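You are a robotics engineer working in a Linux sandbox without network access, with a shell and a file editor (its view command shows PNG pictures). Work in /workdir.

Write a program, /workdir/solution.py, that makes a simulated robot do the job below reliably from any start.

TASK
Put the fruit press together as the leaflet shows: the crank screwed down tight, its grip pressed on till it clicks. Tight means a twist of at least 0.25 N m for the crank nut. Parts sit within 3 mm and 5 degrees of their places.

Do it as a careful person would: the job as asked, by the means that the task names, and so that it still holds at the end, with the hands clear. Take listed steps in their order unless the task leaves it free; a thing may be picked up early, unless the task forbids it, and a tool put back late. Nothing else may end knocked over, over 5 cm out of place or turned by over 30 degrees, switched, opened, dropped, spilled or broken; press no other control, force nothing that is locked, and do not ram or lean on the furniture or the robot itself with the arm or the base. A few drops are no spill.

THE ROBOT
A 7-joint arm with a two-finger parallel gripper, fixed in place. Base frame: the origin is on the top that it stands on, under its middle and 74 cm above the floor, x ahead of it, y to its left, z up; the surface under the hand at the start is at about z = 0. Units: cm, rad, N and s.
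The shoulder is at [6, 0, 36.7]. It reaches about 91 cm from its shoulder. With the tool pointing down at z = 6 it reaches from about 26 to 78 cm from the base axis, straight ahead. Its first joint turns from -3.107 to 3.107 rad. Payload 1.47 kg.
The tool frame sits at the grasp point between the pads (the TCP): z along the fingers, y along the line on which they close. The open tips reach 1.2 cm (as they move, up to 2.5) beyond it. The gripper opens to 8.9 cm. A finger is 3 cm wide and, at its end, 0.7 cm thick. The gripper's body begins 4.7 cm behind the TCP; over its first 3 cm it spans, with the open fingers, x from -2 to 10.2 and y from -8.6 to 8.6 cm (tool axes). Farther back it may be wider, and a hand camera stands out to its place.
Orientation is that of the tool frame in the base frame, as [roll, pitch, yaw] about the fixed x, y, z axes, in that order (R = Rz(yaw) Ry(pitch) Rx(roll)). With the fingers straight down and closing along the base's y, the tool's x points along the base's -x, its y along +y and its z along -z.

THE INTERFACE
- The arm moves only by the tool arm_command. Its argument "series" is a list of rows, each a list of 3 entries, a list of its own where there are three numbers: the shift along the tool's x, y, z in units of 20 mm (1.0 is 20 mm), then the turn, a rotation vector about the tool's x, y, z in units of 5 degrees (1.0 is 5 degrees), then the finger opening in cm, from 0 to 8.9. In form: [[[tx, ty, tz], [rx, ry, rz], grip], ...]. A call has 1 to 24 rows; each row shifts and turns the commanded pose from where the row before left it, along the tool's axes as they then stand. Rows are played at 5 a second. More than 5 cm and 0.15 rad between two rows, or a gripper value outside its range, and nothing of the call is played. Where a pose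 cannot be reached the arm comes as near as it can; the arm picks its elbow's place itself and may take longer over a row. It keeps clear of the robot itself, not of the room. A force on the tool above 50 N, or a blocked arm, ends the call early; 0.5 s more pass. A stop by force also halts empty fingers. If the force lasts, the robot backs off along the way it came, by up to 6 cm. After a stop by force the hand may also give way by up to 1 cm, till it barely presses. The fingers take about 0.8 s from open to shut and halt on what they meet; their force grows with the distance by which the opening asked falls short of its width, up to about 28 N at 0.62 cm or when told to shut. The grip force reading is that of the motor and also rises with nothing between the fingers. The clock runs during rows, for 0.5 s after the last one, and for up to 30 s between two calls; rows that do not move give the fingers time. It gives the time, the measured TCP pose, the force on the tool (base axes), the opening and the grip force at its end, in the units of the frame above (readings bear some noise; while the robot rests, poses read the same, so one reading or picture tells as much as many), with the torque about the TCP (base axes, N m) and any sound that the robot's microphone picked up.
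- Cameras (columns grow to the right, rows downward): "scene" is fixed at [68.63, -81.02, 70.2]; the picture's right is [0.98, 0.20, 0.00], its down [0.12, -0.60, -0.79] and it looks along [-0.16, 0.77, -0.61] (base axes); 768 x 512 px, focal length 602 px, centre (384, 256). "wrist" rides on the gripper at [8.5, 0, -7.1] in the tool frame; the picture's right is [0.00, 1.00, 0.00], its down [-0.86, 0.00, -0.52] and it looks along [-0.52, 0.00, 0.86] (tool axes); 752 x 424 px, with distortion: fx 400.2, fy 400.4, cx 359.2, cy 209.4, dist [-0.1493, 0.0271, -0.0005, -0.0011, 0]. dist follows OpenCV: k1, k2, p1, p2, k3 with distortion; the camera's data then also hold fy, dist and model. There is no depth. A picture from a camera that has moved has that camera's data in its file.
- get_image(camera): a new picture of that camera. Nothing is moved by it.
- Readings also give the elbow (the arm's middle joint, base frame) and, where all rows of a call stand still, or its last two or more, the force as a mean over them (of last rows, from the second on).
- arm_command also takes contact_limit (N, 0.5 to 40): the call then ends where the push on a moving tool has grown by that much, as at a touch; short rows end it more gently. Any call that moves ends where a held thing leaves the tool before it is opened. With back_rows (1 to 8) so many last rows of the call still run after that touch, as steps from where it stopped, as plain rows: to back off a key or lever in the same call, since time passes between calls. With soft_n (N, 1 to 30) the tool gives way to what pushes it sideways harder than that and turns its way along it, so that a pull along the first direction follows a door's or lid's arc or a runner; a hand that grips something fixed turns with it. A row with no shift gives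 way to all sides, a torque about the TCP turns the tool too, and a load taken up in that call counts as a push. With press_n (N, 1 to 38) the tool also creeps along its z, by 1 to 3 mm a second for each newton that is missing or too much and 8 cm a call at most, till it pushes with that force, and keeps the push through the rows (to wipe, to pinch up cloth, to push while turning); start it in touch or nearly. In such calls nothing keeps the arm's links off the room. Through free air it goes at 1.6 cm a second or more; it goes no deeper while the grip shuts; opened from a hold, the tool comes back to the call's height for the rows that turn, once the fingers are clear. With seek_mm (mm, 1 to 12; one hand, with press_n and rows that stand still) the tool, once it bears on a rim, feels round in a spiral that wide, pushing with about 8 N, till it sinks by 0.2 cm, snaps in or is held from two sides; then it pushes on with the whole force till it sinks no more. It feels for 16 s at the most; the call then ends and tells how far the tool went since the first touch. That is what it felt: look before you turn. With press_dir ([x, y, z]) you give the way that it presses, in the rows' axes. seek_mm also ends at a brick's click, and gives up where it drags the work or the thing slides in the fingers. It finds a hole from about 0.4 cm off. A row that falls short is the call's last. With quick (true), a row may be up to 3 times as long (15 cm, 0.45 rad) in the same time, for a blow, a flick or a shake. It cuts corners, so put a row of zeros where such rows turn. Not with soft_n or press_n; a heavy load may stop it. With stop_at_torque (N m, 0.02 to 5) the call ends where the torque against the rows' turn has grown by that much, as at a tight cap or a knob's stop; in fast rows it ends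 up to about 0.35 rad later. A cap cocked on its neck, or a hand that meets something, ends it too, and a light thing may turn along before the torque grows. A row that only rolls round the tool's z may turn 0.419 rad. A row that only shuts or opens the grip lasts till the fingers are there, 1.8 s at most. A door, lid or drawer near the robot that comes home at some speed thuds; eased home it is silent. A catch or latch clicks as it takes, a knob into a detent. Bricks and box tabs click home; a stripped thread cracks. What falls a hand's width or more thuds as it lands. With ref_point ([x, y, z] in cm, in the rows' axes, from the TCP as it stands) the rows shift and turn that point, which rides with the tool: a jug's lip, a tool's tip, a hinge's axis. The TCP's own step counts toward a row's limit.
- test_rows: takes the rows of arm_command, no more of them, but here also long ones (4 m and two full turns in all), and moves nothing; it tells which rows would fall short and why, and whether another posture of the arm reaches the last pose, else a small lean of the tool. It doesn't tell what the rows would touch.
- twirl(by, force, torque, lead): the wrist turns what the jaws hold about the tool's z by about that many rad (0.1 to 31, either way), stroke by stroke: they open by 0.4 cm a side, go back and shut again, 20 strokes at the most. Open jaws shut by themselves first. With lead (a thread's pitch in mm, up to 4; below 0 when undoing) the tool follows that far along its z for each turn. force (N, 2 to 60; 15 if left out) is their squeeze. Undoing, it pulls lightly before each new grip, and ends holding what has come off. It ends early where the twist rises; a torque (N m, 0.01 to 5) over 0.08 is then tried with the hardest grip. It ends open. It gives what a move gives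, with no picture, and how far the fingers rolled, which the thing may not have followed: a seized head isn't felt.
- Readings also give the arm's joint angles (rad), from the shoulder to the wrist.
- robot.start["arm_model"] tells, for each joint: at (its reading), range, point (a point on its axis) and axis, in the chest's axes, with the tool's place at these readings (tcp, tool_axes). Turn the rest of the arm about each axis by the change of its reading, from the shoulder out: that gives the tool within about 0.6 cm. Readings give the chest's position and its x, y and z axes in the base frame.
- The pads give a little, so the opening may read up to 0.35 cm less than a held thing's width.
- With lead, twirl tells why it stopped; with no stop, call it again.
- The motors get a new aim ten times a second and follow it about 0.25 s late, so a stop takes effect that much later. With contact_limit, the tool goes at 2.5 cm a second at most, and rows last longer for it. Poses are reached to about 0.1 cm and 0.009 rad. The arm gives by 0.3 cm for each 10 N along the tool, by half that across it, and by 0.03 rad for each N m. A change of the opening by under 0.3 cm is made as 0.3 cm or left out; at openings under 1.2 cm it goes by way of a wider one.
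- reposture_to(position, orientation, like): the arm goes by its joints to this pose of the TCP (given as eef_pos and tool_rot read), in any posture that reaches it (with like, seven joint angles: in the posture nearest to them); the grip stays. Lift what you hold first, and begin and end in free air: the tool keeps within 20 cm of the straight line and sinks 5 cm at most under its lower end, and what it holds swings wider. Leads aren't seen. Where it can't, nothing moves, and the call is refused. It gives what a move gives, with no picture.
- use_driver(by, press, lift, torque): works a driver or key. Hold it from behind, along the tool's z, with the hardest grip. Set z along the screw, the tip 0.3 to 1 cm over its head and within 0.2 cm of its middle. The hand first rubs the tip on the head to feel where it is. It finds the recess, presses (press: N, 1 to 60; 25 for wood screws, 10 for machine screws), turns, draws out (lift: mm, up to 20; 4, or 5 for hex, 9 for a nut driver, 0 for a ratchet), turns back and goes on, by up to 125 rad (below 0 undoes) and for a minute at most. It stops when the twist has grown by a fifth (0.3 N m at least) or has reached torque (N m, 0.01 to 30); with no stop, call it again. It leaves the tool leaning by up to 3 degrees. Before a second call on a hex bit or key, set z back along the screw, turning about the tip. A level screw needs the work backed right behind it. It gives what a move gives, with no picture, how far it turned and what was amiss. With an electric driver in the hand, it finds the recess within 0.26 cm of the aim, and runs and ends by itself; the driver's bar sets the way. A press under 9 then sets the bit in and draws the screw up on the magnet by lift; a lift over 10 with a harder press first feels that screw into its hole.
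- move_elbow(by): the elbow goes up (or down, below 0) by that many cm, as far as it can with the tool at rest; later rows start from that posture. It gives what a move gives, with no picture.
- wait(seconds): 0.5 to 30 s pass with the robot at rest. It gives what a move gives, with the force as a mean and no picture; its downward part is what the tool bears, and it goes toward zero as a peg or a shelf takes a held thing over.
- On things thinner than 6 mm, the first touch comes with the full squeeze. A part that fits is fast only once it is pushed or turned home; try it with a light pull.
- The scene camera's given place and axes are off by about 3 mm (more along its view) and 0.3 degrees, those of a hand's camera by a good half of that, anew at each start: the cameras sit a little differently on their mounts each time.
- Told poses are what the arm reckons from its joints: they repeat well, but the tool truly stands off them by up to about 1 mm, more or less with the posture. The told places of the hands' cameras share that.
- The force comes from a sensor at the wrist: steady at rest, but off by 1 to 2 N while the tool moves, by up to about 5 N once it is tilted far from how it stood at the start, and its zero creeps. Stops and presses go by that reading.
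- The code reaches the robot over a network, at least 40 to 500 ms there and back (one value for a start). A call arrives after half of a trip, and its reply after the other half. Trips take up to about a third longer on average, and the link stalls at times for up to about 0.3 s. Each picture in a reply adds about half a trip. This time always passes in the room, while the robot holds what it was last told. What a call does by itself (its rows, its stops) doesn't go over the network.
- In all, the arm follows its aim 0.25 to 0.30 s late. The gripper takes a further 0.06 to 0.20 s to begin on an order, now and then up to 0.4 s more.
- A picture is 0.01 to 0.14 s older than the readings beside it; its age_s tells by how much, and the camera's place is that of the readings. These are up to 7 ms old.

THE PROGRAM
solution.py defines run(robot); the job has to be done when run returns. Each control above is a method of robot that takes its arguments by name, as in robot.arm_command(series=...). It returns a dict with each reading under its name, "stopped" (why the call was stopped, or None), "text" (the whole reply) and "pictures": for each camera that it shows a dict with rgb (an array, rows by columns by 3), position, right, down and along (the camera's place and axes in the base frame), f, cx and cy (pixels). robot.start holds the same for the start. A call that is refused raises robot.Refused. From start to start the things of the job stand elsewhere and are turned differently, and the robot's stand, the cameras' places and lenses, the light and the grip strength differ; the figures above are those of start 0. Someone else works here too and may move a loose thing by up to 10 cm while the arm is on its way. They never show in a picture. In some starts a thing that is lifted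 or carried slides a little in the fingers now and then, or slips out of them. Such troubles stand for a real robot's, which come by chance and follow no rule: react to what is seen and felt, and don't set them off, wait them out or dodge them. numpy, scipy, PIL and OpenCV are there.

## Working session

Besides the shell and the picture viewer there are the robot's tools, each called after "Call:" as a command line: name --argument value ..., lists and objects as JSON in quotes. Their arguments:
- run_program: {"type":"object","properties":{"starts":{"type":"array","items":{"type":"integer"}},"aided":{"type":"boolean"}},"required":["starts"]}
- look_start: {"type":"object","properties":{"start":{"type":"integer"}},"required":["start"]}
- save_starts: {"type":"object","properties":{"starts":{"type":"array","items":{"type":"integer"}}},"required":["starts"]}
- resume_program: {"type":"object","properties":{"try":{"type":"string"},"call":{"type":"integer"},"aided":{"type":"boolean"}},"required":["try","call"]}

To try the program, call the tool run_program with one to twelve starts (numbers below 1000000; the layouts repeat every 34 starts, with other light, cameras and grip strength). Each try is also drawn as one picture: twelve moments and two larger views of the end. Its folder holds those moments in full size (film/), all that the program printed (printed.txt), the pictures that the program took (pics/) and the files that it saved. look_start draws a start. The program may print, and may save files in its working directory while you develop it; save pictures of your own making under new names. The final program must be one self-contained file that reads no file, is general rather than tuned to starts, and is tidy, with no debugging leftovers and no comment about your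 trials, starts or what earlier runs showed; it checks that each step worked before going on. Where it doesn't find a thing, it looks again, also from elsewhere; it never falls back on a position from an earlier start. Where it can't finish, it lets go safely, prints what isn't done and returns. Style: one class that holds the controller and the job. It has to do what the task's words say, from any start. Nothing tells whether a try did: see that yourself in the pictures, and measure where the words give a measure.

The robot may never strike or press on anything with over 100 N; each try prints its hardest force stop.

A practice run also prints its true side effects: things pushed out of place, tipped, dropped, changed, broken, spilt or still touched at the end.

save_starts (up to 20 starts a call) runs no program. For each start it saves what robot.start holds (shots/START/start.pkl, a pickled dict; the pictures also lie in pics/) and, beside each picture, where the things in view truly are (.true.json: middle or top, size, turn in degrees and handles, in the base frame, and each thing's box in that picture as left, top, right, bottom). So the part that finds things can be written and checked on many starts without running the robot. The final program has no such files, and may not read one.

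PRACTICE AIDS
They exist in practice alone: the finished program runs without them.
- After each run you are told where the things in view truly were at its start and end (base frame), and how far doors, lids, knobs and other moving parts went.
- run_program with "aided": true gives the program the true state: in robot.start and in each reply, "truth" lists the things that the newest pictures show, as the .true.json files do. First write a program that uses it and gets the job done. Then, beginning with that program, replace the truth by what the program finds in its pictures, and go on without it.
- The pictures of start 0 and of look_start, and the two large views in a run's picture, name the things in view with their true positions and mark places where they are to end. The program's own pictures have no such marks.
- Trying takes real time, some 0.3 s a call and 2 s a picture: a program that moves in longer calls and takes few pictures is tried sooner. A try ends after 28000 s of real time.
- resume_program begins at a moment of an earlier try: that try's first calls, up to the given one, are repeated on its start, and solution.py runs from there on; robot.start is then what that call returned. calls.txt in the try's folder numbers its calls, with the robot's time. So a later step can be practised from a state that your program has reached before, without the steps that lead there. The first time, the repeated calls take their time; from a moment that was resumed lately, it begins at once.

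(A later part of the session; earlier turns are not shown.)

View /workdir/dev/a.png

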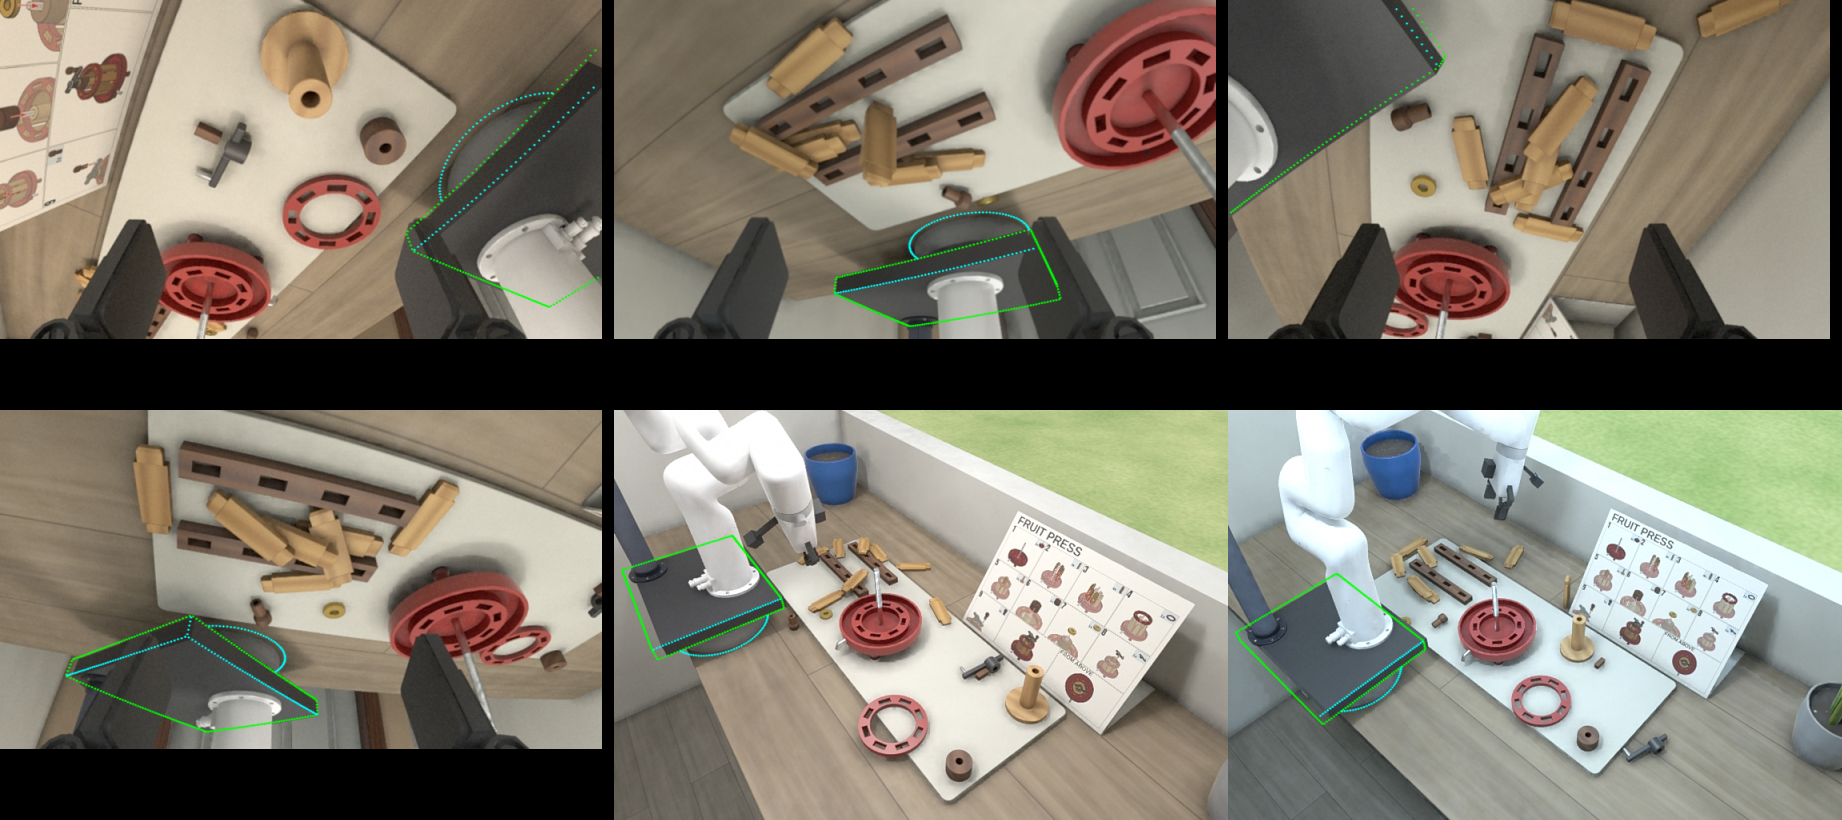

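```bash
cd /workdir && wc -l src/*.py dev/*.py && cat src/10_geometry.py src/20_arm.py
```

```text
  112 src/10_geometry.py
  245 src/20_arm.py
   64 src/30_shapes.py
   39 src/33_fixtures.py
  130 src/35_parts.py
  192 src/40_vision.py
  132 src/42_search.py
   86 src/44_board.py
  151 src/60_motion.py
  110 src/62_looking.py
    4 src/99_run.py
   55 dev/base.py
   27 dev/collect.py
   74 dev/dims.py
   54 dev/kin0.py
   34 dev/lib.py
   26 dev/meas.py
   12 dev/recal.py
   14 dev/room.py
   10 dev/sheet.py
    8 dev/t0.py
   13 dev/t1.py
    5 dev/t2.py
   10 dev/t3.py
   17 dev/t4.py
    7 dev/t5.py
   19 dev/t6.py
   10 dev/t7.py
    7 dev/t8.py
   12 dev/tile.py
    8 dev/truth.py
 1687 total
"""Puts the fruit press together: eight staves, ring, plunger, spacer, washer, crank nut and grip.

Every part is found by fitting its shape to pictures, is measured again in the fingers, is put on under
force control and is then looked at in its place. Lengths are in cm, poses are 4 x 4 matrices.
"""
from types import SimpleNamespace as Record

import cv2
import numpy as np
from scipy.optimize import least_squares
from scipy.spatial import ConvexHull
from scipy.spatial.transform import Rotation

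# ---------------------------------------------------------------------------------------------- geometry

X, Y, Z = np.eye(3)
DEG = np.pi / 180


def norm(v):
    return np.sqrt((v * v).sum(-1))


def unit(v):
    v = np.asarray(v, float)
    return v / (norm(v)[..., None] + 1e-12)


def spin(angle, axis):
    """Rotations by an angle, or an array of angles, about the axis with the given index."""
    angle = np.asarray(angle, float)
    i, j = (axis + 1) % 3, (axis + 2) % 3
    rot = np.zeros(angle.shape + (3, 3))
    rot[..., axis, axis] = 1
    rot[..., i, i] = rot[..., j, j] = np.cos(angle)
    rot[..., j, i] = np.sin(angle)
    rot[..., i, j] = -np.sin(angle)
    return rot


def from_vector(vector):
    return Rotation.from_rotvec(vector).as_matrix()


def to_vector(rot):
    return Rotation.from_matrix(rot).as_rotvec()


def swing(a, b):
    """The least rotation that takes direction a to direction b."""
    axis = np.cross(a, b)
    return from_vector(unit(axis) * np.arctan2(norm(axis), np.dot(a, b)))


def pose(place=(0, 0, 0), rot=np.eye(3)):
    place, rot = np.asarray(place, float), np.asarray(rot, float)
    out = np.zeros(np.broadcast_shapes(place.shape[:-1], rot.shape[:-2]) + (4, 4))
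    out[..., :3, :3], out[..., :3, 3], out[..., 3, 3] = rot, place, 1
    return out


def turned(angle, axis=2):
    return pose(rot=spin(angle, axis))


def inverse(frame):
    rot = np.swapaxes(frame[..., :3, :3], -1, -2)
    return pose(-(rot @ frame[..., :3, 3:])[..., 0], rot)


def apply(frame, points):
    """Points (n, 3) as seen from outside a frame, or from outside each frame of a stack."""
    return points @ np.swapaxes(frame[..., :3, :3], -1, -2) + frame[..., None, :3, 3]


def shifted(frame, shift):
    out = np.array(frame)
    out[..., :3, 3] += shift
    return out


def nudged(frame, step):
    """A frame shifted by step[:3] and turned about its origin by step[3:], both in the outer axes."""
    return pose(frame[..., :3, 3] + step[..., :3], from_vector(step[..., 3:]) @ frame[..., :3, :3])


def difference(frame, origin):
    """The step that nudges origin to frame."""
    return np.concatenate([frame[:3, 3] - origin[:3, 3], to_vector(frame[:3, :3] @ origin[:3, :3].T)])


def angle_between(a, b):
    return float(np.arccos(np.clip(np.dot(unit(a), unit(b)), -1, 1)))


def ramp(values, zero, one):
    return np.clip((values - zero) / (one - zero), 0, 1)


def heading(angle):
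    angle = np.asarray(angle, float)
    return np.stack([np.cos(angle), np.sin(angle), 0 * angle], -1)


def grid(*axes):
    return np.stack(np.meshgrid(*axes, indexing="ij"), -1).reshape(-1, len(axes)).astype(float)


def spaced(low, high, gap):
    return np.linspace(low, high, max(2, int(np.ceil((high - low) / gap - 1e-9)) + 1))


# ------------------------------------------------------------------------------------------- arm and hand

SHOULDER = np.array([6.0, 0.0, 36.7])
UPPER_ARM = np.array([5.25, 0.0, 29.3])
FOREARM = np.array([-7.75, 0.0, 34.25])
WRIST = np.array([-7.6, 0.0, 9.7])
HAND_LENGTH = 14.98
JOINT_LOW = np.array([-3.054, -2.024, -3.054, -0.052, -3.054, -1.658, -3.054])
JOINT_HIGH = np.array([3.054, 2.059, 3.054, 3.159, 3.054, 3.106, 3.054])
JOINT_AXES = (2, 1, 2, 1, 2, 1, 2)
WIDE_OPEN = 8.9

# Balls that cover the links: the joint that carries each, its centre from that joint, and its radius.
LINK_BALLS = [(2, (0, 0, 12), 7.0), (2, (0, 0, 20), 6.5), (2, (5.25, 0, 29.3), 8.0),
              (3, (-7.75, 0, 4), 6.5), (3, (-7.75, 0, 12), 5.5), (3, (-7.75, 0, 19), 5.0),
              (4, (0, 0, -10), 5.0), (4, (0, -3, -5), 4.8), (4, (0, -3.5, 0), 4.8), (4, (0, 1, 0), 4.8),
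              (5, (-4, 0, 0), 4.8), (5, (-7.6, 0, -2.5), 4.8), (5, (-7.6, 0, 2.5), 4.6), (5, (-7.6, 0, 7), 4.6)]
LINK_RADII = np.array([ball[2] for ball in LINK_BALLS])


def joint_frames(joints):
    """The axes of each link, the point on each joint's axis and the tool's pose, for one posture or many."""
    joints = np.asarray(joints, float)
    rots = [spin(joints[..., 0], 2)]
    for k in range(1, 7):
        rots.append(rots[-1] @ spin(joints[..., k], JOINT_AXES[k]))
    shoulder = SHOULDER + 0 * joints[..., :3]
    elbow = shoulder + rots[2] @ UPPER_ARM
    wrist = elbow + rots[3] @ FOREARM
    flange = wrist + rots[5] @ WRIST
    tool = pose(flange + rots[6][..., 2] * HAND_LENGTH, rots[6] * [-1, -1, 1])
    return rots, [shoulder, shoulder, shoulder, elbow, wrist, wrist, flange], tool


def tool_pose(joints):
    return joint_frames(joints)[2]


def link_balls(joints):
    rots, places, _ = joint_frames(joints)
    return np.stack([places[k] + rots[k] @ np.array(centre, float) for k, centre, _ in LINK_BALLS], -2)


def joint_room(joints):
    return np.minimum(joints - JOINT_LOW, JOINT_HIGH - joints).min(-1)


def postures(tool, count=90):
    """All postures that reach a tool pose, for evenly spaced angles of the last joint."""
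    last = np.linspace(JOINT_LOW[6], JOINT_HIGH[6], count)
    hand = tool[:3, :3] @ spin(-last - np.pi, 2)
    reach = tool[:3, 3] - tool[:3, 2] * HAND_LENGTH - hand @ WRIST - SHOULDER
    upper, fore = norm(UPPER_ARM), norm(FOREARM)
    cosine = (norm(reach) ** 2 - upper ** 2 - fore ** 2) / (2 * upper * fore)
    keep = np.abs(cosine) < 0.9995
    last, hand, line = last[keep], hand[keep], unit(reach[keep])
    bend = np.arccos(cosine[keep]) + np.arctan2(UPPER_ARM[0], UPPER_ARM[2]) - np.arctan2(FOREARM[0], FOREARM[2])
    elbow = spin(bend, 1)
    chord = unit(UPPER_ARM + elbow @ FOREARM)
    local = np.stack([np.cross(Y, chord), Y + 0 * chord, chord], 1)
    slant = (local @ elbow[:, :, 2:])[..., 0]
    along = (hand[:, :, 1] * line).sum(1)
    across = hand[:, :, 1] - line * along[:, None]
    swivel = -slant[:, 2] * along / (slant[:, 0] * norm(across) + 1e-12)
    out = []
    for side in (1, -1):
        sine = side * np.sqrt(np.clip(1 - swivel ** 2, 0, 1))
        x = unit(across) * swivel[:, None] + np.cross(line, unit(across)) * sine[:, None]
        arm = np.stack([x, np.cross(line, x), line], 2) @ local
        rest = np.swapaxes(arm @ elbow, 1, 2) @ hand
        roll, pitch = np.arctan2(-rest[:, 0, 1], rest[:, 1, 1]), np.arctan2(-rest[:, 2, 0], rest[:, 2, 2])
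        pitch = np.where(pitch < -2.4, pitch + 2 * np.pi, pitch)
        for s in (1, -1):
            out.append(np.stack([np.arctan2(s * arm[:, 1, 2], s * arm[:, 0, 2]),
                                 s * np.arccos(np.clip(arm[:, 2, 2], -1, 1)),
                                 np.arctan2(s * arm[:, 2, 1], -s * arm[:, 2, 0]),
                                 bend, roll, pitch, last], 1)[np.abs(swivel) < 1])
    out = np.concatenate(out)
    return out[joint_room(out) > 0.1]


def unhandiness(tools):
    """A guess at how hard tool poses are for the arm: it likes the fingers down, or outward when far."""
    outward = (tools[..., :3, 3] - SHOULDER) * [1, 1, 0]
    lean = np.interp(norm(outward), (10, 25, 55, 80), (-0.3, 0, 0.1, 0.9))
    easiest = unit(outward) * np.sin(lean)[..., None] - Z * np.cos(lean)[..., None]
    inward = np.maximum(-(tools[..., :3, 2] * unit(outward)).sum(-1), 0)
    return (3 * (1 - (tools[..., :3, 2] * easiest).sum(-1)) + inward * ramp(norm(outward), 30, 60)
            + 0.3 * np.maximum(-(tools[..., :3, 0] * unit(outward)).sum(-1), 0) ** 2)


def follow(joints, goal):
    """The postures by which the arm takes the tool straight to a pose, or None if it can't."""
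    start = tool_pose(joints)
    way = difference(goal, start)
    count = int(max(norm(way[:3]) / 2, norm(way[3:]) / 0.12)) + 1
    path = [np.array(joints, float)]
    for share in np.arange(1, count + 1) / count:
        aim, joints = nudged(start, way * share), path[-1]
        for _ in range(12):
            rots, places, tool = joint_frames(joints)
            error = difference(aim, tool) * [1, 1, 1, 20, 20, 20]
            if norm(error) < 0.03:
                break
            axes = np.array([rot[:, k] for rot, k in zip(rots, JOINT_AXES)])
            jacobian = np.hstack([np.cross(axes, tool[:3, 3] - places), 20 * axes]).T
            joints = joints + jacobian.T @ np.linalg.solve(jacobian @ jacobian.T + 0.05 * np.eye(6), error)
        else:
            return None
        if joint_room(joints) < 0.03 or np.abs(joints - path[-1]).max() > 0.6:
            return None
        path.append(joints)


def awkwardness(joints):
    """A cost that favours a high elbow, an untwisted arm and joints far from their ends."""
    elbow = joint_frames(joints)[1][3]
    room = np.minimum(joints - JOINT_LOW, JOINT_HIGH - joints)
    return (0.4 * joints[..., 2] ** 2 + 0.12 * joints[..., 4] ** 2 + 0.03 * (66 - elbow[..., 2])
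            + 8 * (np.maximum(0.55 - room, 0) ** 2).sum(-1) + 6 * np.maximum(0.75 - joints[..., 3], 0)
            + np.maximum(np.abs(joints[..., 0]) - 1.7, 0))


def tip_reach(opening):
    """How far the fingertips stand beyond the tool's centre; they swing on links."""
    return np.sqrt(5.5 ** 2 - (opening / 2 - 0.9) ** 2) - 3.0


def balls(centres, radius):
    return np.column_stack([centres, np.broadcast_to(radius, len(centres))])


def both_sides(cloud):
    return np.vstack([cloud, cloud * np.array([1, -1, 1, 1])[:cloud.shape[1]]])


def finger_balls(opening, gap=0.5):
    half, tip = opening / 2, tip_reach(opening)
    pad = grid(spaced(-1.4, 1.4, gap), [half + 0.1, half + 0.58], spaced(tip - 3.9, tip - 0.1, gap))
    back = grid(spaced(-0.8, 0.8, gap), [half + 1.2], spaced(tip - 3.9, tip - 1.0, gap))
    return both_sides(balls(np.vstack([pad, back]), 0.1))


def body_balls(opening, gap=1.2):
    """Balls over the finger links, the gripper's body and the camera."""
    joint = np.array([0, opening / 2 + 1.15, tip_reach(opening) - 4.55])
    knuckle = [0, np.interp(opening, (0, 3.3, 6, 8.9), (4.5, 6.1, 7.3, 8.1)),
               np.interp(opening, (0, 3.3, 6, 8.9), (-4.4, -5.0, -5.8, -7.0))]
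    outer = np.vstack([np.linspace(joint, joint + [0, 1.6, -1.75], 4), np.linspace(joint + [0, 1.6, -1.75], knuckle, 4),
                       np.linspace(knuckle, [0, 4, -8.5], 4)])
    inner = np.vstack([np.linspace(joint, [0, 2, -7], 5)[:3] + side * X for side in (-0.7, 0.7)])
    shell = grid(spaced(-1, 1, gap / 2), spaced(-1, 1, gap / 4), spaced(-15, -5.6, gap))
    shell = shell[(np.abs(shell[:, :2]).max(1) > 0.99) | (shell[:, 2] > -5.7)]
    shell[:, 0] *= np.interp(shell[:, 2], (-15, -5.6), (2.8, 1.8))
    shell[:, 1] *= 4.0
    return np.vstack([both_sides(balls(np.vstack([outer, inner]), 0.75)), balls(shell, 0.9),
                      balls(grid([-4.8], [-0.9, 0.9], [-11.2, -10, -8.9]), 1.0),
                      balls(np.array([[9.3, -0.5, -8.4], [9.3, 0.5, -8.4]]), 1.8),
                      balls(np.linspace([4, 0, -11.8], [7.6, 0, -9.4], 4), 1.0), balls(grid([0], [-4.8, 4.8], [-16.4]), 1.3)])


def hand_balls(opening):
    return np.vstack([finger_balls(opening), body_balls(opening)])


def rough_hand_balls(opening):
    """A few large balls around the whole hand, for moves through free air."""
    half, tip = opening / 2, tip_reach(opening)
    fingers = balls(grid([-0.8, 0.8], [half + 0.5], tip - np.array([0.7, 2.3, 4.0])), 1.1)
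    links = np.array([[0, half + 2.6, tip - 6.2, 1.5], [0, np.interp(opening, (0, 8.9), (4.3, 7.6)), tip - 7.7, 1.7]])
    body = balls(grid([0], [2.6], [-7.6, -10.5, -14]), np.array([3.4, 3.7, 4.0]))
    return np.vstack([both_sides(np.vstack([fingers, links, body])),
                      [[-4, 0, -10, 2.8], [9.3, 0, -8.4, 2.2], [5.5, 0, -10.8, 2.0]]])


def finger_solids(opening):
    """Convex solids over the fingers and their links, for what they hide from the hand's camera."""
    half, tip = opening / 2, tip_reach(opening)
    pad = np.vstack([grid((-1.55, 1.55), (half, half + 0.8), (tip - 4.1, tip + 0.03)),
                     grid((-1, 1), [half + 1.45], (tip - 4.1, tip - 0.8))])
    link = grid((-1.5, 1.5), (half + 0.2, half + 3.5), (tip - 7.5, tip - 3.8))
    return [solid(corners * [1, side, 1]) for corners in (pad, link) for side in (1, -1)]


def block(xs, ys, zs):
    """An obstacle that is a box."""
    low, high = np.array([xs, ys, zs], float).T
    return Record(frame=pose((low + high) / 2), size=(high - low) / 2, bore=None)


def drum(radius, zs, bore=0.0, centre=(0, 0)):
    """An obstacle that is an upright cylinder or tube."""
    return Record(frame=pose((*centre, (zs[0] + zs[1]) / 2)), size=np.array([radius, radius, (zs[1] - zs[0]) / 2]),
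                  bore=bore)


def placed(obstacles, frame):
    return [Record(frame=frame @ o.frame, size=o.size, bore=o.bore) for o in obstacles]


def distances(points, obstacles, far=6.0):
    """The distance from each point to the nearest obstacle, up to far; it is below zero inside one."""
    flat = points.reshape(-1, 3)
    out = np.full(len(flat), far)
    low, high = flat.min(0) - far, flat.max(0) + far
    for o in obstacles:
        centre, extent = o.frame[:3, 3], np.abs(o.frame[:3, :3]) @ o.size
        if (centre - extent > high).any() or (centre + extent < low).any():
            continue
        x, y, z = np.abs(o.frame[:3, :3].T @ (flat - centre).T)
        if o.bore is None:
            a, b = x - o.size[0], y - o.size[1]
        else:
            radius = np.hypot(x, y)
            a, b = radius - o.size[0], (o.bore or -far) - radius
        c = z - o.size[2]
        outside = np.sqrt(np.maximum(a, 0) ** 2 + np.maximum(b, 0) ** 2 + np.maximum(c, 0) ** 2)
        out = np.minimum(out, outside + np.minimum(np.maximum(np.maximum(a, b), c), 0))
    return out.reshape(points.shape[:-1])


def clearance(cloud, frames, obstacles, far=6.0):
    """The least gap between a cloud of balls, carried by each of the frames, and the obstacles."""
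    return (distances(apply(frames, cloud[:, :3]), obstacles, far + cloud[:, 3].max()) - cloud[:, 3]).min(-1)


TABLE = [block((-200, 200), (-200, 200), (-50, 0))]
STAND = [block((-15, 13.4), (-13.4, 22), (6.5, 10)), drum(10.0, (0, 7)), drum(3.2, (10, 120), centre=(-11.5, 17)),
         drum(6.4, (10, 12), centre=SHOULDER[:2]), drum(5.4, (10, 42), centre=SHOULDER[:2])]


def arm_clearance(joints, cloud, obstacles):
    """The least gap between the arm and the obstacles, or between the arm and itself or its hand."""
    centres, tool = link_balls(joints), tool_pose(joints)
    outside = (distances(centres[..., 1:, :], obstacles, 14.0) - LINK_RADII[1:]).min(-1)
    hand = apply(tool, cloud[:, :3])
    ends = np.concatenate([hand, centres[..., 7:, :]], -2)
    upper = norm(ends[..., None, :] - centres[..., None, :2, :]) - LINK_RADII[:2]
    upper = (upper.min(-1) - np.concatenate([cloud[:, 3], LINK_RADII[7:]])).min(-1)
    top = (norm(ends - SHOULDER) - 8.0 - np.concatenate([cloud[:, 3], LINK_RADII[7:]])).min(-1)
    fore = ((norm(hand[..., None, :] - centres[..., None, 2:7, :]) - LINK_RADII[2:7]).min(-1) - cloud[:, 3]).min(-1)
    return np.minimum(np.minimum(outside, top), np.minimum(upper, fore + 1.0))
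```

```bash
cd /workdir && cat src/30_shapes.py src/33_fixtures.py src/35_parts.py
```

```text
# ------------------------------------------------------------------------------------------------ shapes


def lathe(profile, sides=40, centre=(0, 0, 0)):
    """Corners of a convex solid of revolution with the given (radius, height) profile."""
    ring = heading(np.arange(sides) * 2 * np.pi / sides)
    return np.concatenate([ring * r + Z * z for r, z in profile]) + centre


def solid(corners):
    """A convex solid: its corners, its planes and its edges (ends, both normals, whether it is a crease)."""
    hull = ConvexHull(corners)
    edges = []
    for i, (face, neighbours) in enumerate(zip(hull.simplices, hull.neighbors)):
        for k, j in enumerate(neighbours):
            n1, n2 = hull.equations[i, :3], hull.equations[j, :3]
            if j > i and n1 @ n2 < 1 - 1e-7:
                a, b = corners[np.delete(face, k)]
                edges.append((a, b, n1, n2, n1 @ n2 < 0.8))
    centre = (corners.min(0) + corners.max(0)) / 2
    return Record(corners=corners, planes=np.unique(hull.equations.round(6), axis=0), edges=edges,
                  centre=centre, radius=norm(corners - centre).max())


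def outline(corners, normal):
    """Edges of a closed line on a face; they are seen whenever that face is."""
    return [(a, b, normal, normal, True) for a, b in zip(corners, np.roll(corners, -1, 0))]


def circle(radius, height, normal=Z, sides=24):
    return outline(lathe([(radius, height)], sides), normal)


def rectangle(frame, length, width, normal=Z):
    corners = np.array([[-1, -1, 0], [1, -1, 0], [1, 1, 0], [-1, 1, 0]]) * [length / 2, width / 2, 0]
    return outline(apply(frame, corners), normal)


def shape(bodies, lines=(), gap=0.3):
    """Sample points on the edges of a union of convex solids, and on further lines."""
    solids = [solid(corners) for corners in bodies]
    rows = []
    for owner, edges in [(s, s.edges) for s in solids] + [(None, lines)]:
        others = [s for s in solids if owner is not None and s is not owner]
        for a, b, n1, n2, crease in edges:
            count = max(1, int(round(norm(b - a) / gap)))
            for point in a + (b - a) * (np.arange(count)[:, None] + 0.5) / count:
                if all((s.planes[:, :3] @ point + s.planes[:, 3]).max() > 0.02 for s in others):
                    rows.append(np.concatenate([point, unit(b - a), n1, n2, [crease, norm(b - a) / count]]))
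    rows = np.array(rows)
    return Record(solids=solids, points=rows[:, :3], tangents=rows[:, 3:6], n1=rows[:, 6:9], n2=rows[:, 9:12],
                  crease=rows[:, 12] > 0, length=rows[:, 13])


def spread_out(points, count):
    """The indices of some points that lie as far from each other as they can."""
    chosen, gaps = [], norm(points - points.mean(0))
    for k in range(min(count, len(points))):
        chosen.append(gaps.argmax())
        reach = norm(points - points[chosen[-1]])
        gaps = np.minimum(gaps, reach) if k else reach
    return np.array(chosen)


# ---------------------------------------------------------------------------------------- the workplace
# The board's frame has its origin on the table under the spindle, x along the board and y away from the spout.

BOARD_TOP, RACK_TOP, SLOT_TOP, SPINDLE_TOP = 1.4, 3.1, 6.42, 20.8
SLOT_RADIUS = 5.48
RACK_ROWS = (4.45, 13.7)


def slot_lines(length, width, height):
    """The edges of a band with eight slots."""
    centres = [turned(k * np.pi / 4) @ pose((0, SLOT_RADIUS, height)) for k in range(8)]
    return sum((rectangle(centre, length, width) for centre in centres), circle(4.54, height, sides=48))


RACK_BOXES = [((-39.0, -15.8), (y - 1.48, y + 1.48), (BOARD_TOP, RACK_TOP)) for y in RACK_ROWS]
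REST_BOX = ((23.5, 24.7), (9.1, 12.1), (BOARD_TOP, 2.85))
BOARD_BOX = ((-42, 42), (-13.5, 18.5), (0, BOARD_TOP))
BOARD = shape([grid(*sides) for sides in [BOARD_BOX, REST_BOX] + RACK_BOXES], gap=0.6)
PAN = shape([lathe([(0.6, 5), (0.6, SPINDLE_TOP - 0.35), (0.5, SPINDLE_TOP)])],
            slot_lines(2.48, 1.08, SLOT_TOP) + circle(6.87, SLOT_TOP, sides=48)
            + circle(9.15, SLOT_TOP + 0.16, sides=96) + circle(9.75, SLOT_TOP + 0.16, sides=96), gap=0.37)
PAN_SOLIDS = [solid(lathe([(8.5, 2.8), (9.7, 4.0), (9.7, SLOT_TOP - 0.05)], 24)), solid(lathe([(0.6, 5), (0.6, 20.7)], 12))]
BOARD_BULK = [block(*sides) for sides in [BOARD_BOX, REST_BOX] + RACK_BOXES]
PAN_BULK = [drum(9.8, (BOARD_TOP, 6.65), 9.1), drum(6.87, (BOARD_TOP, SLOT_TOP), 4.54), drum(9.8, (BOARD_TOP, 4.0)),
            drum(0.6, (4, SPINDLE_TOP)), block((-0.8, 0.8), (-12.6, -9), (BOARD_TOP, 5))]
SURROUNDINGS = [block((-150, 150), (39, 60), (0, 28)), block((-150, -62), (12, 60), (0, 75)),
                block((62, 150), (12, 60), (0, 75)), block((-150, -84), (-150, 60), (0, 120))]

# The leaflet's frame has its origin in the middle of its lower edge; it leans back on a prop.
LEAFLET_LEAN = 26.2 * DEG
LEAFLET_SHEET = turned(-LEAFLET_LEAN, 0)
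LEAFLET = shape([], rectangle(LEAFLET_SHEET @ pose((0, 0, 14.75), spin(np.pi / 2, 0)), 42, 29.5, -LEAFLET_SHEET[:3, 1]), 0.8)
LEAFLET_SOLIDS = [solid(np.vstack([grid((-21, 21), (0, 19), [0]), grid((-21, 21), [13], [26.4])]))]
LEAFLET_BULK = (placed([block((-21.3, 21.3), (-0.2, 1), (0, 29.8))], LEAFLET_SHEET)
                + [block((-21.3, 21.3), (3, 20), (0, 6)), block((-21.3, 21.3), (7, 20), (0, 14)),
                   block((-21.3, 21.3), (11, 20), (0, 22))])
STAND_SOLIDS = [solid(grid((-15, 13.4), (-13.4, 22), (7, 10))), solid(lathe([(6, 10), (6, 42)], 12, (*SHOULDER[:2], 0)))]


# ------------------------------------------------------------------------------------------------- parts
# A stave has its origin in its middle, x along its width and z along its length. The other parts have theirs in
# the middle of the face that goes down on the press, with z up; the nut's x points to its pin.


def euler_grid(yaws, pitches, rolls):
    """Rotations about z, then the new x, then the new z, for all combinations of angles in degrees."""
    yaw, pitch, roll = (grid(yaws, pitches, rolls) * DEG).T
    return spin(yaw, 2) @ spin(pitch, 0) @ spin(roll, 2)


def axis_grid(tilts, rolls=(0,)):
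    """Rotations that tilt a round part by the given angles, in all directions."""
    rings = [euler_grid(np.arange(0, 360, 360 / max(1, round(24 * np.sin(tilt * DEG)))), [tilt], rolls) for tilt in tilts]
    return np.concatenate(rings)


PAD_CORNER, PAD_TIP, PAD_MIDDLE = (1.5, 0), (0, 0), (0, 1.5)


def pinch(point, pad, down, along, tilt, width, cost):
    """Two grasps, half a turn apart. The fingers point down, the hand leans along by the tilt (degrees), and
    the point lies between the pads at the given place on them (sideways, back from the tip)."""
    cosine, sine = np.cos(tilt * DEG), np.sin(tilt * DEG)
    approach, sideways = down * cosine - along * sine, down * sine + along * cosine
    place = point - pad[0] * sideways + (pad[1] - tip_reach(width)) * approach
    return [(pose(place, np.column_stack([x, np.cross(approach, x), approach])), width, cost) for x in (sideways, -sideways)]


def stave_grasps():
    out = []
    for a, b in grid((1, -1), (1, -1)):
        for tilt, depth, at in grid((0, 15, 30, 45, 55), (1.1, 0.36, 0.12), (3.1, 1.6, 0, -1.5)):
            cost = np.interp(depth, (0.12, 0.36, 1.1), (1.5, 0.3, 0)) + 0.1 * (3 - at) + max(tilt - 30, 0) / 30
            out += pinch(a * depth * Y + b * at * Z, PAD_CORNER, a * Y, b * Z, tilt, 3.3, cost)
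        for tilt, depth in grid((0, 12, 20, 28, 36, 45, 55), (2.7, 2.0)):
            out += pinch(a * (depth - 5.25) * Z, PAD_TIP, a * Z, b * X, tilt, 1.0, tilt / 60 + (2.7 - depth))
        for tilt, depth, at in grid((0, 30, 45), (1.4, 0.6), (3.5, 1.5)):
            out += pinch(a * depth * X + b * at * Z, PAD_CORNER, a * X, b * Z, tilt, 1.0, 2.4 - depth)
    return out


def ring_grasps():
    return [grasp for angle, side, tilt, height in grid(np.arange(16) * np.pi / 8, (1, -1), (0, 7, 14), (0.15, 0.4))
            for grasp in pinch(5.58 * heading(angle) + (height + 1.5 * np.sin(tilt * DEG)) * Z, PAD_TIP, -Z,
                               side * heading(angle + np.pi / 2), tilt, 2.58, tilt / 8 + 4 * height)]


def round_grasps(width, upright, lying=()):
    """Grasps across a round part: (height, place on the pad, tilt, cost) for one that stands, with tilts over
    90 degrees for one that is upside down, and (height, depth, tilt, cost) for one that lies."""
    out = []
    for along in heading(np.arange(24) * np.pi / 12):
        for height, pad, tilt, cost in upright:
            down, tilt = (-Z, tilt) if tilt < 90 else (Z, 180 - tilt)
            beyond = min(1.5, 0.2 / np.tan(max(tilt, 1) * DEG)) if pad == PAD_CORNER else 0
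            out += pinch(height * Z + beyond * along, pad, down, along, tilt, width, cost)
        for height, depth, tilt, cost in lying:
            out += pinch(height * Z - depth * along, PAD_CORNER, -along, Z if tilt >= 0 else -Z, abs(tilt), width, cost)
    return out


def nut_grasps():
    out = []
    for a, b, tilt, depth in grid((1, -1), (1, -1), (0, 12, 24, 36), (0.9, 0.5)):
        slant = (depth - 1.5 * np.sin(tilt * DEG)) * np.tan(tilt * DEG)
        out += pinch(np.array([3.55 - b * slant, a * (depth - 0.9 * np.sin(tilt * DEG)), 1.915]), PAD_TIP, a * Y, b * X, tilt,
                     0.97, tilt / 30 + 2 * (0.9 - depth))
    for b, tilt in grid((1, -1), (0, 20, 40)):
        out += pinch((0.2 + 1.5 * np.sin(tilt * DEG)) * Z, PAD_TIP, -Z, b * X, tilt, 2.96, tilt / 30)
        out += pinch((2.3 - 1.5 * np.sin(tilt * DEG)) * Z, PAD_TIP, Z, b * X, tilt, 2.96, tilt / 30)
    return out


def describe(colour, model, bulk, rests, grasps):
    """A kind of part: its shape for pictures, its bulk for clearances, the ways it may lie, and its grasps."""
    low, high = model.points.min(0), model.points.max(0)
    inside = grid(*[spaced(a, b, 0.2) for a, b in zip(low, high)])
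    depth = -distances(inside, bulk)
    core = inside[depth > min(0.38, 0.7 * depth.max())]
    core = np.vstack([core[norm(core - core.mean(0)).argmin()], core[spread_out(core, 19)]])
    frames, widths, costs = map(np.array, zip(*grasps))
    return Record(grasps=frames, widths=widths, costs=costs, colour=colour, shape=model, bulk=bulk, rests=rests, core=core, middle=(low + high) / 2,
                  skin=model.points[spread_out(model.points, 90)], reach=norm(high - low) / 2)


PIN = np.array([5.95, 0, 0])
PARTS = {
    "stave": describe(
        "oak", shape([grid((-1.65, 1.65), (-0.5, 0.5), (-3.75, 3.75)),
                      np.vstack([grid((-1.2, 1.2), (-0.5, 0.5), (-4.85, 4.85)), grid((-1, 1), (-0.3, 0.3), (-5.25, 5.25))])]),
        [block((-1.65, 1.65), (-0.5, 0.5), (-3.75, 3.75)), block((-1.2, 1.2), (-0.5, 0.5), (-5.25, 5.25))],
        np.concatenate([euler_grid(range(0, 180, 10), (66, 78, 90, 102, 114), (-25, 0, 25)),
                        euler_grid(range(0, 180, 10), [90], (-55, 55, 90)), euler_grid(range(0, 180, 15), [0], [0]),
                        euler_grid(range(0, 360, 15), (25, 48), [0])]),
        stave_grasps()),
    "ring": describe(
        "red", shape([lathe([(6.87, 0), (6.87, 1.2)], 64)], slot_lines(2.56, 1.16, 1.2), 0.37),
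        [drum(6.87, (0, 1.2), 4.54)], axis_grid((0, 8, 16, 26), (0, 15, 30)), ring_grasps()),
    "plunger": describe(
        "oak", shape([lathe([(4.35, 0), (4.35, 1.2)], 48), lathe([(1.6, 1.1), (1.6, 11.2)])], circle(0.68, 11.2), 0.37),
        [drum(4.35, (0, 1.2)), drum(1.6, (0, 11.2))], axis_grid((0, 10, 20, 60, 75, 90, 105, 180)),
        round_grasps(3.2, [(h, PAD_MIDDLE, t, t / 90 + h - 9.3) for h in (9.3, 10.2) for t in (0, 20, 35, 50, 65)],
                     [(9.3, 1.4, t, 1.5) for t in (20, 45)])),
    "spacer": describe(
        "brown", shape([lathe([(2.4, 0), (2.4, 3)])], circle(0.68, 3) + circle(0.68, 0, -Z)),
        [drum(2.4, (0, 3))], axis_grid((0, 15, 30, 90)),
        round_grasps(4.8, [(h, PAD_CORNER, t, t / 60 + h / 2) for h in (0.4, 1.3) for t in (0, 15, 30, 45, 55)],
                     [(1.5, 1.7, t, 0.5) for t in (-45, -25, 25, 45)])),
    "washer": describe(
        "brass", shape([lathe([(1.7, 0), (1.7, 0.8)])], circle(0.68, 0.8) + circle(0.68, 0, -Z), 0.2),
        [drum(1.7, (0, 0.8), 0.68)], axis_grid((0, 20, 40, 65, 90)),
        round_grasps(3.4, [(h, PAD_CORNER, t, t / 30 + 3 * h) for h in (-0.2, 0.12, 0.3) for t in (0, 10, 20, 32, 45)],
                     [(0.4, 1.2, t, 0.5) for t in (-45, -25, 25, 45)])),
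    "nut": describe(
        "iron", shape([lathe([(1.48, 0), (1.48, 2.5)]), grid((-3.4, 7.1), (-0.75, 0.75), (1.43, 2.4)),
                       lathe([(0.38, 2.3), (0.38, 4.45)], 24, PIN)], circle(0.62, 2.5) + circle(0.62, 0, -Z), 0.25),
        [drum(1.5, (0, 2.5)), block((-3.4, 7.1), (-0.75, 0.75), (1.43, 2.4)), drum(0.38, (2.4, 4.45), centre=PIN[:2])],
        np.concatenate([euler_grid(range(0, 360, 10), [90], (-20, -6, 8, 172, 186, 200)),
                        euler_grid(range(0, 360, 10), (0, 45, 135, 180), (0, 180))]),
        nut_grasps()),
    "grip": describe(
        "brown", shape([lathe([(0.89, 0), (0.89, 2.23)]), lathe([(0.89, 2.13), (1.3, 2.7), (1.28, 3.8), (1.05, 4.12), (0.75, 4.2)])],
                       circle(0.4, 0, -Z), 0.2),
        [drum(0.89, (0, 2.7)), drum(1.3, (2.4, 4.2))], axis_grid((0, 55, 81, 105, 180)),
        round_grasps(2.6, [(2.2, PAD_CORNER, t, 0.3) for t in (0, 15)] + [(4.0, PAD_CORNER, t, 0.5) for t in (120, 135, 150)],
                     [(3.25, 1.05, t, abs(t - 50) / 40) for t in (-20, 0, 20, 35, 50, 62)])),
}
```

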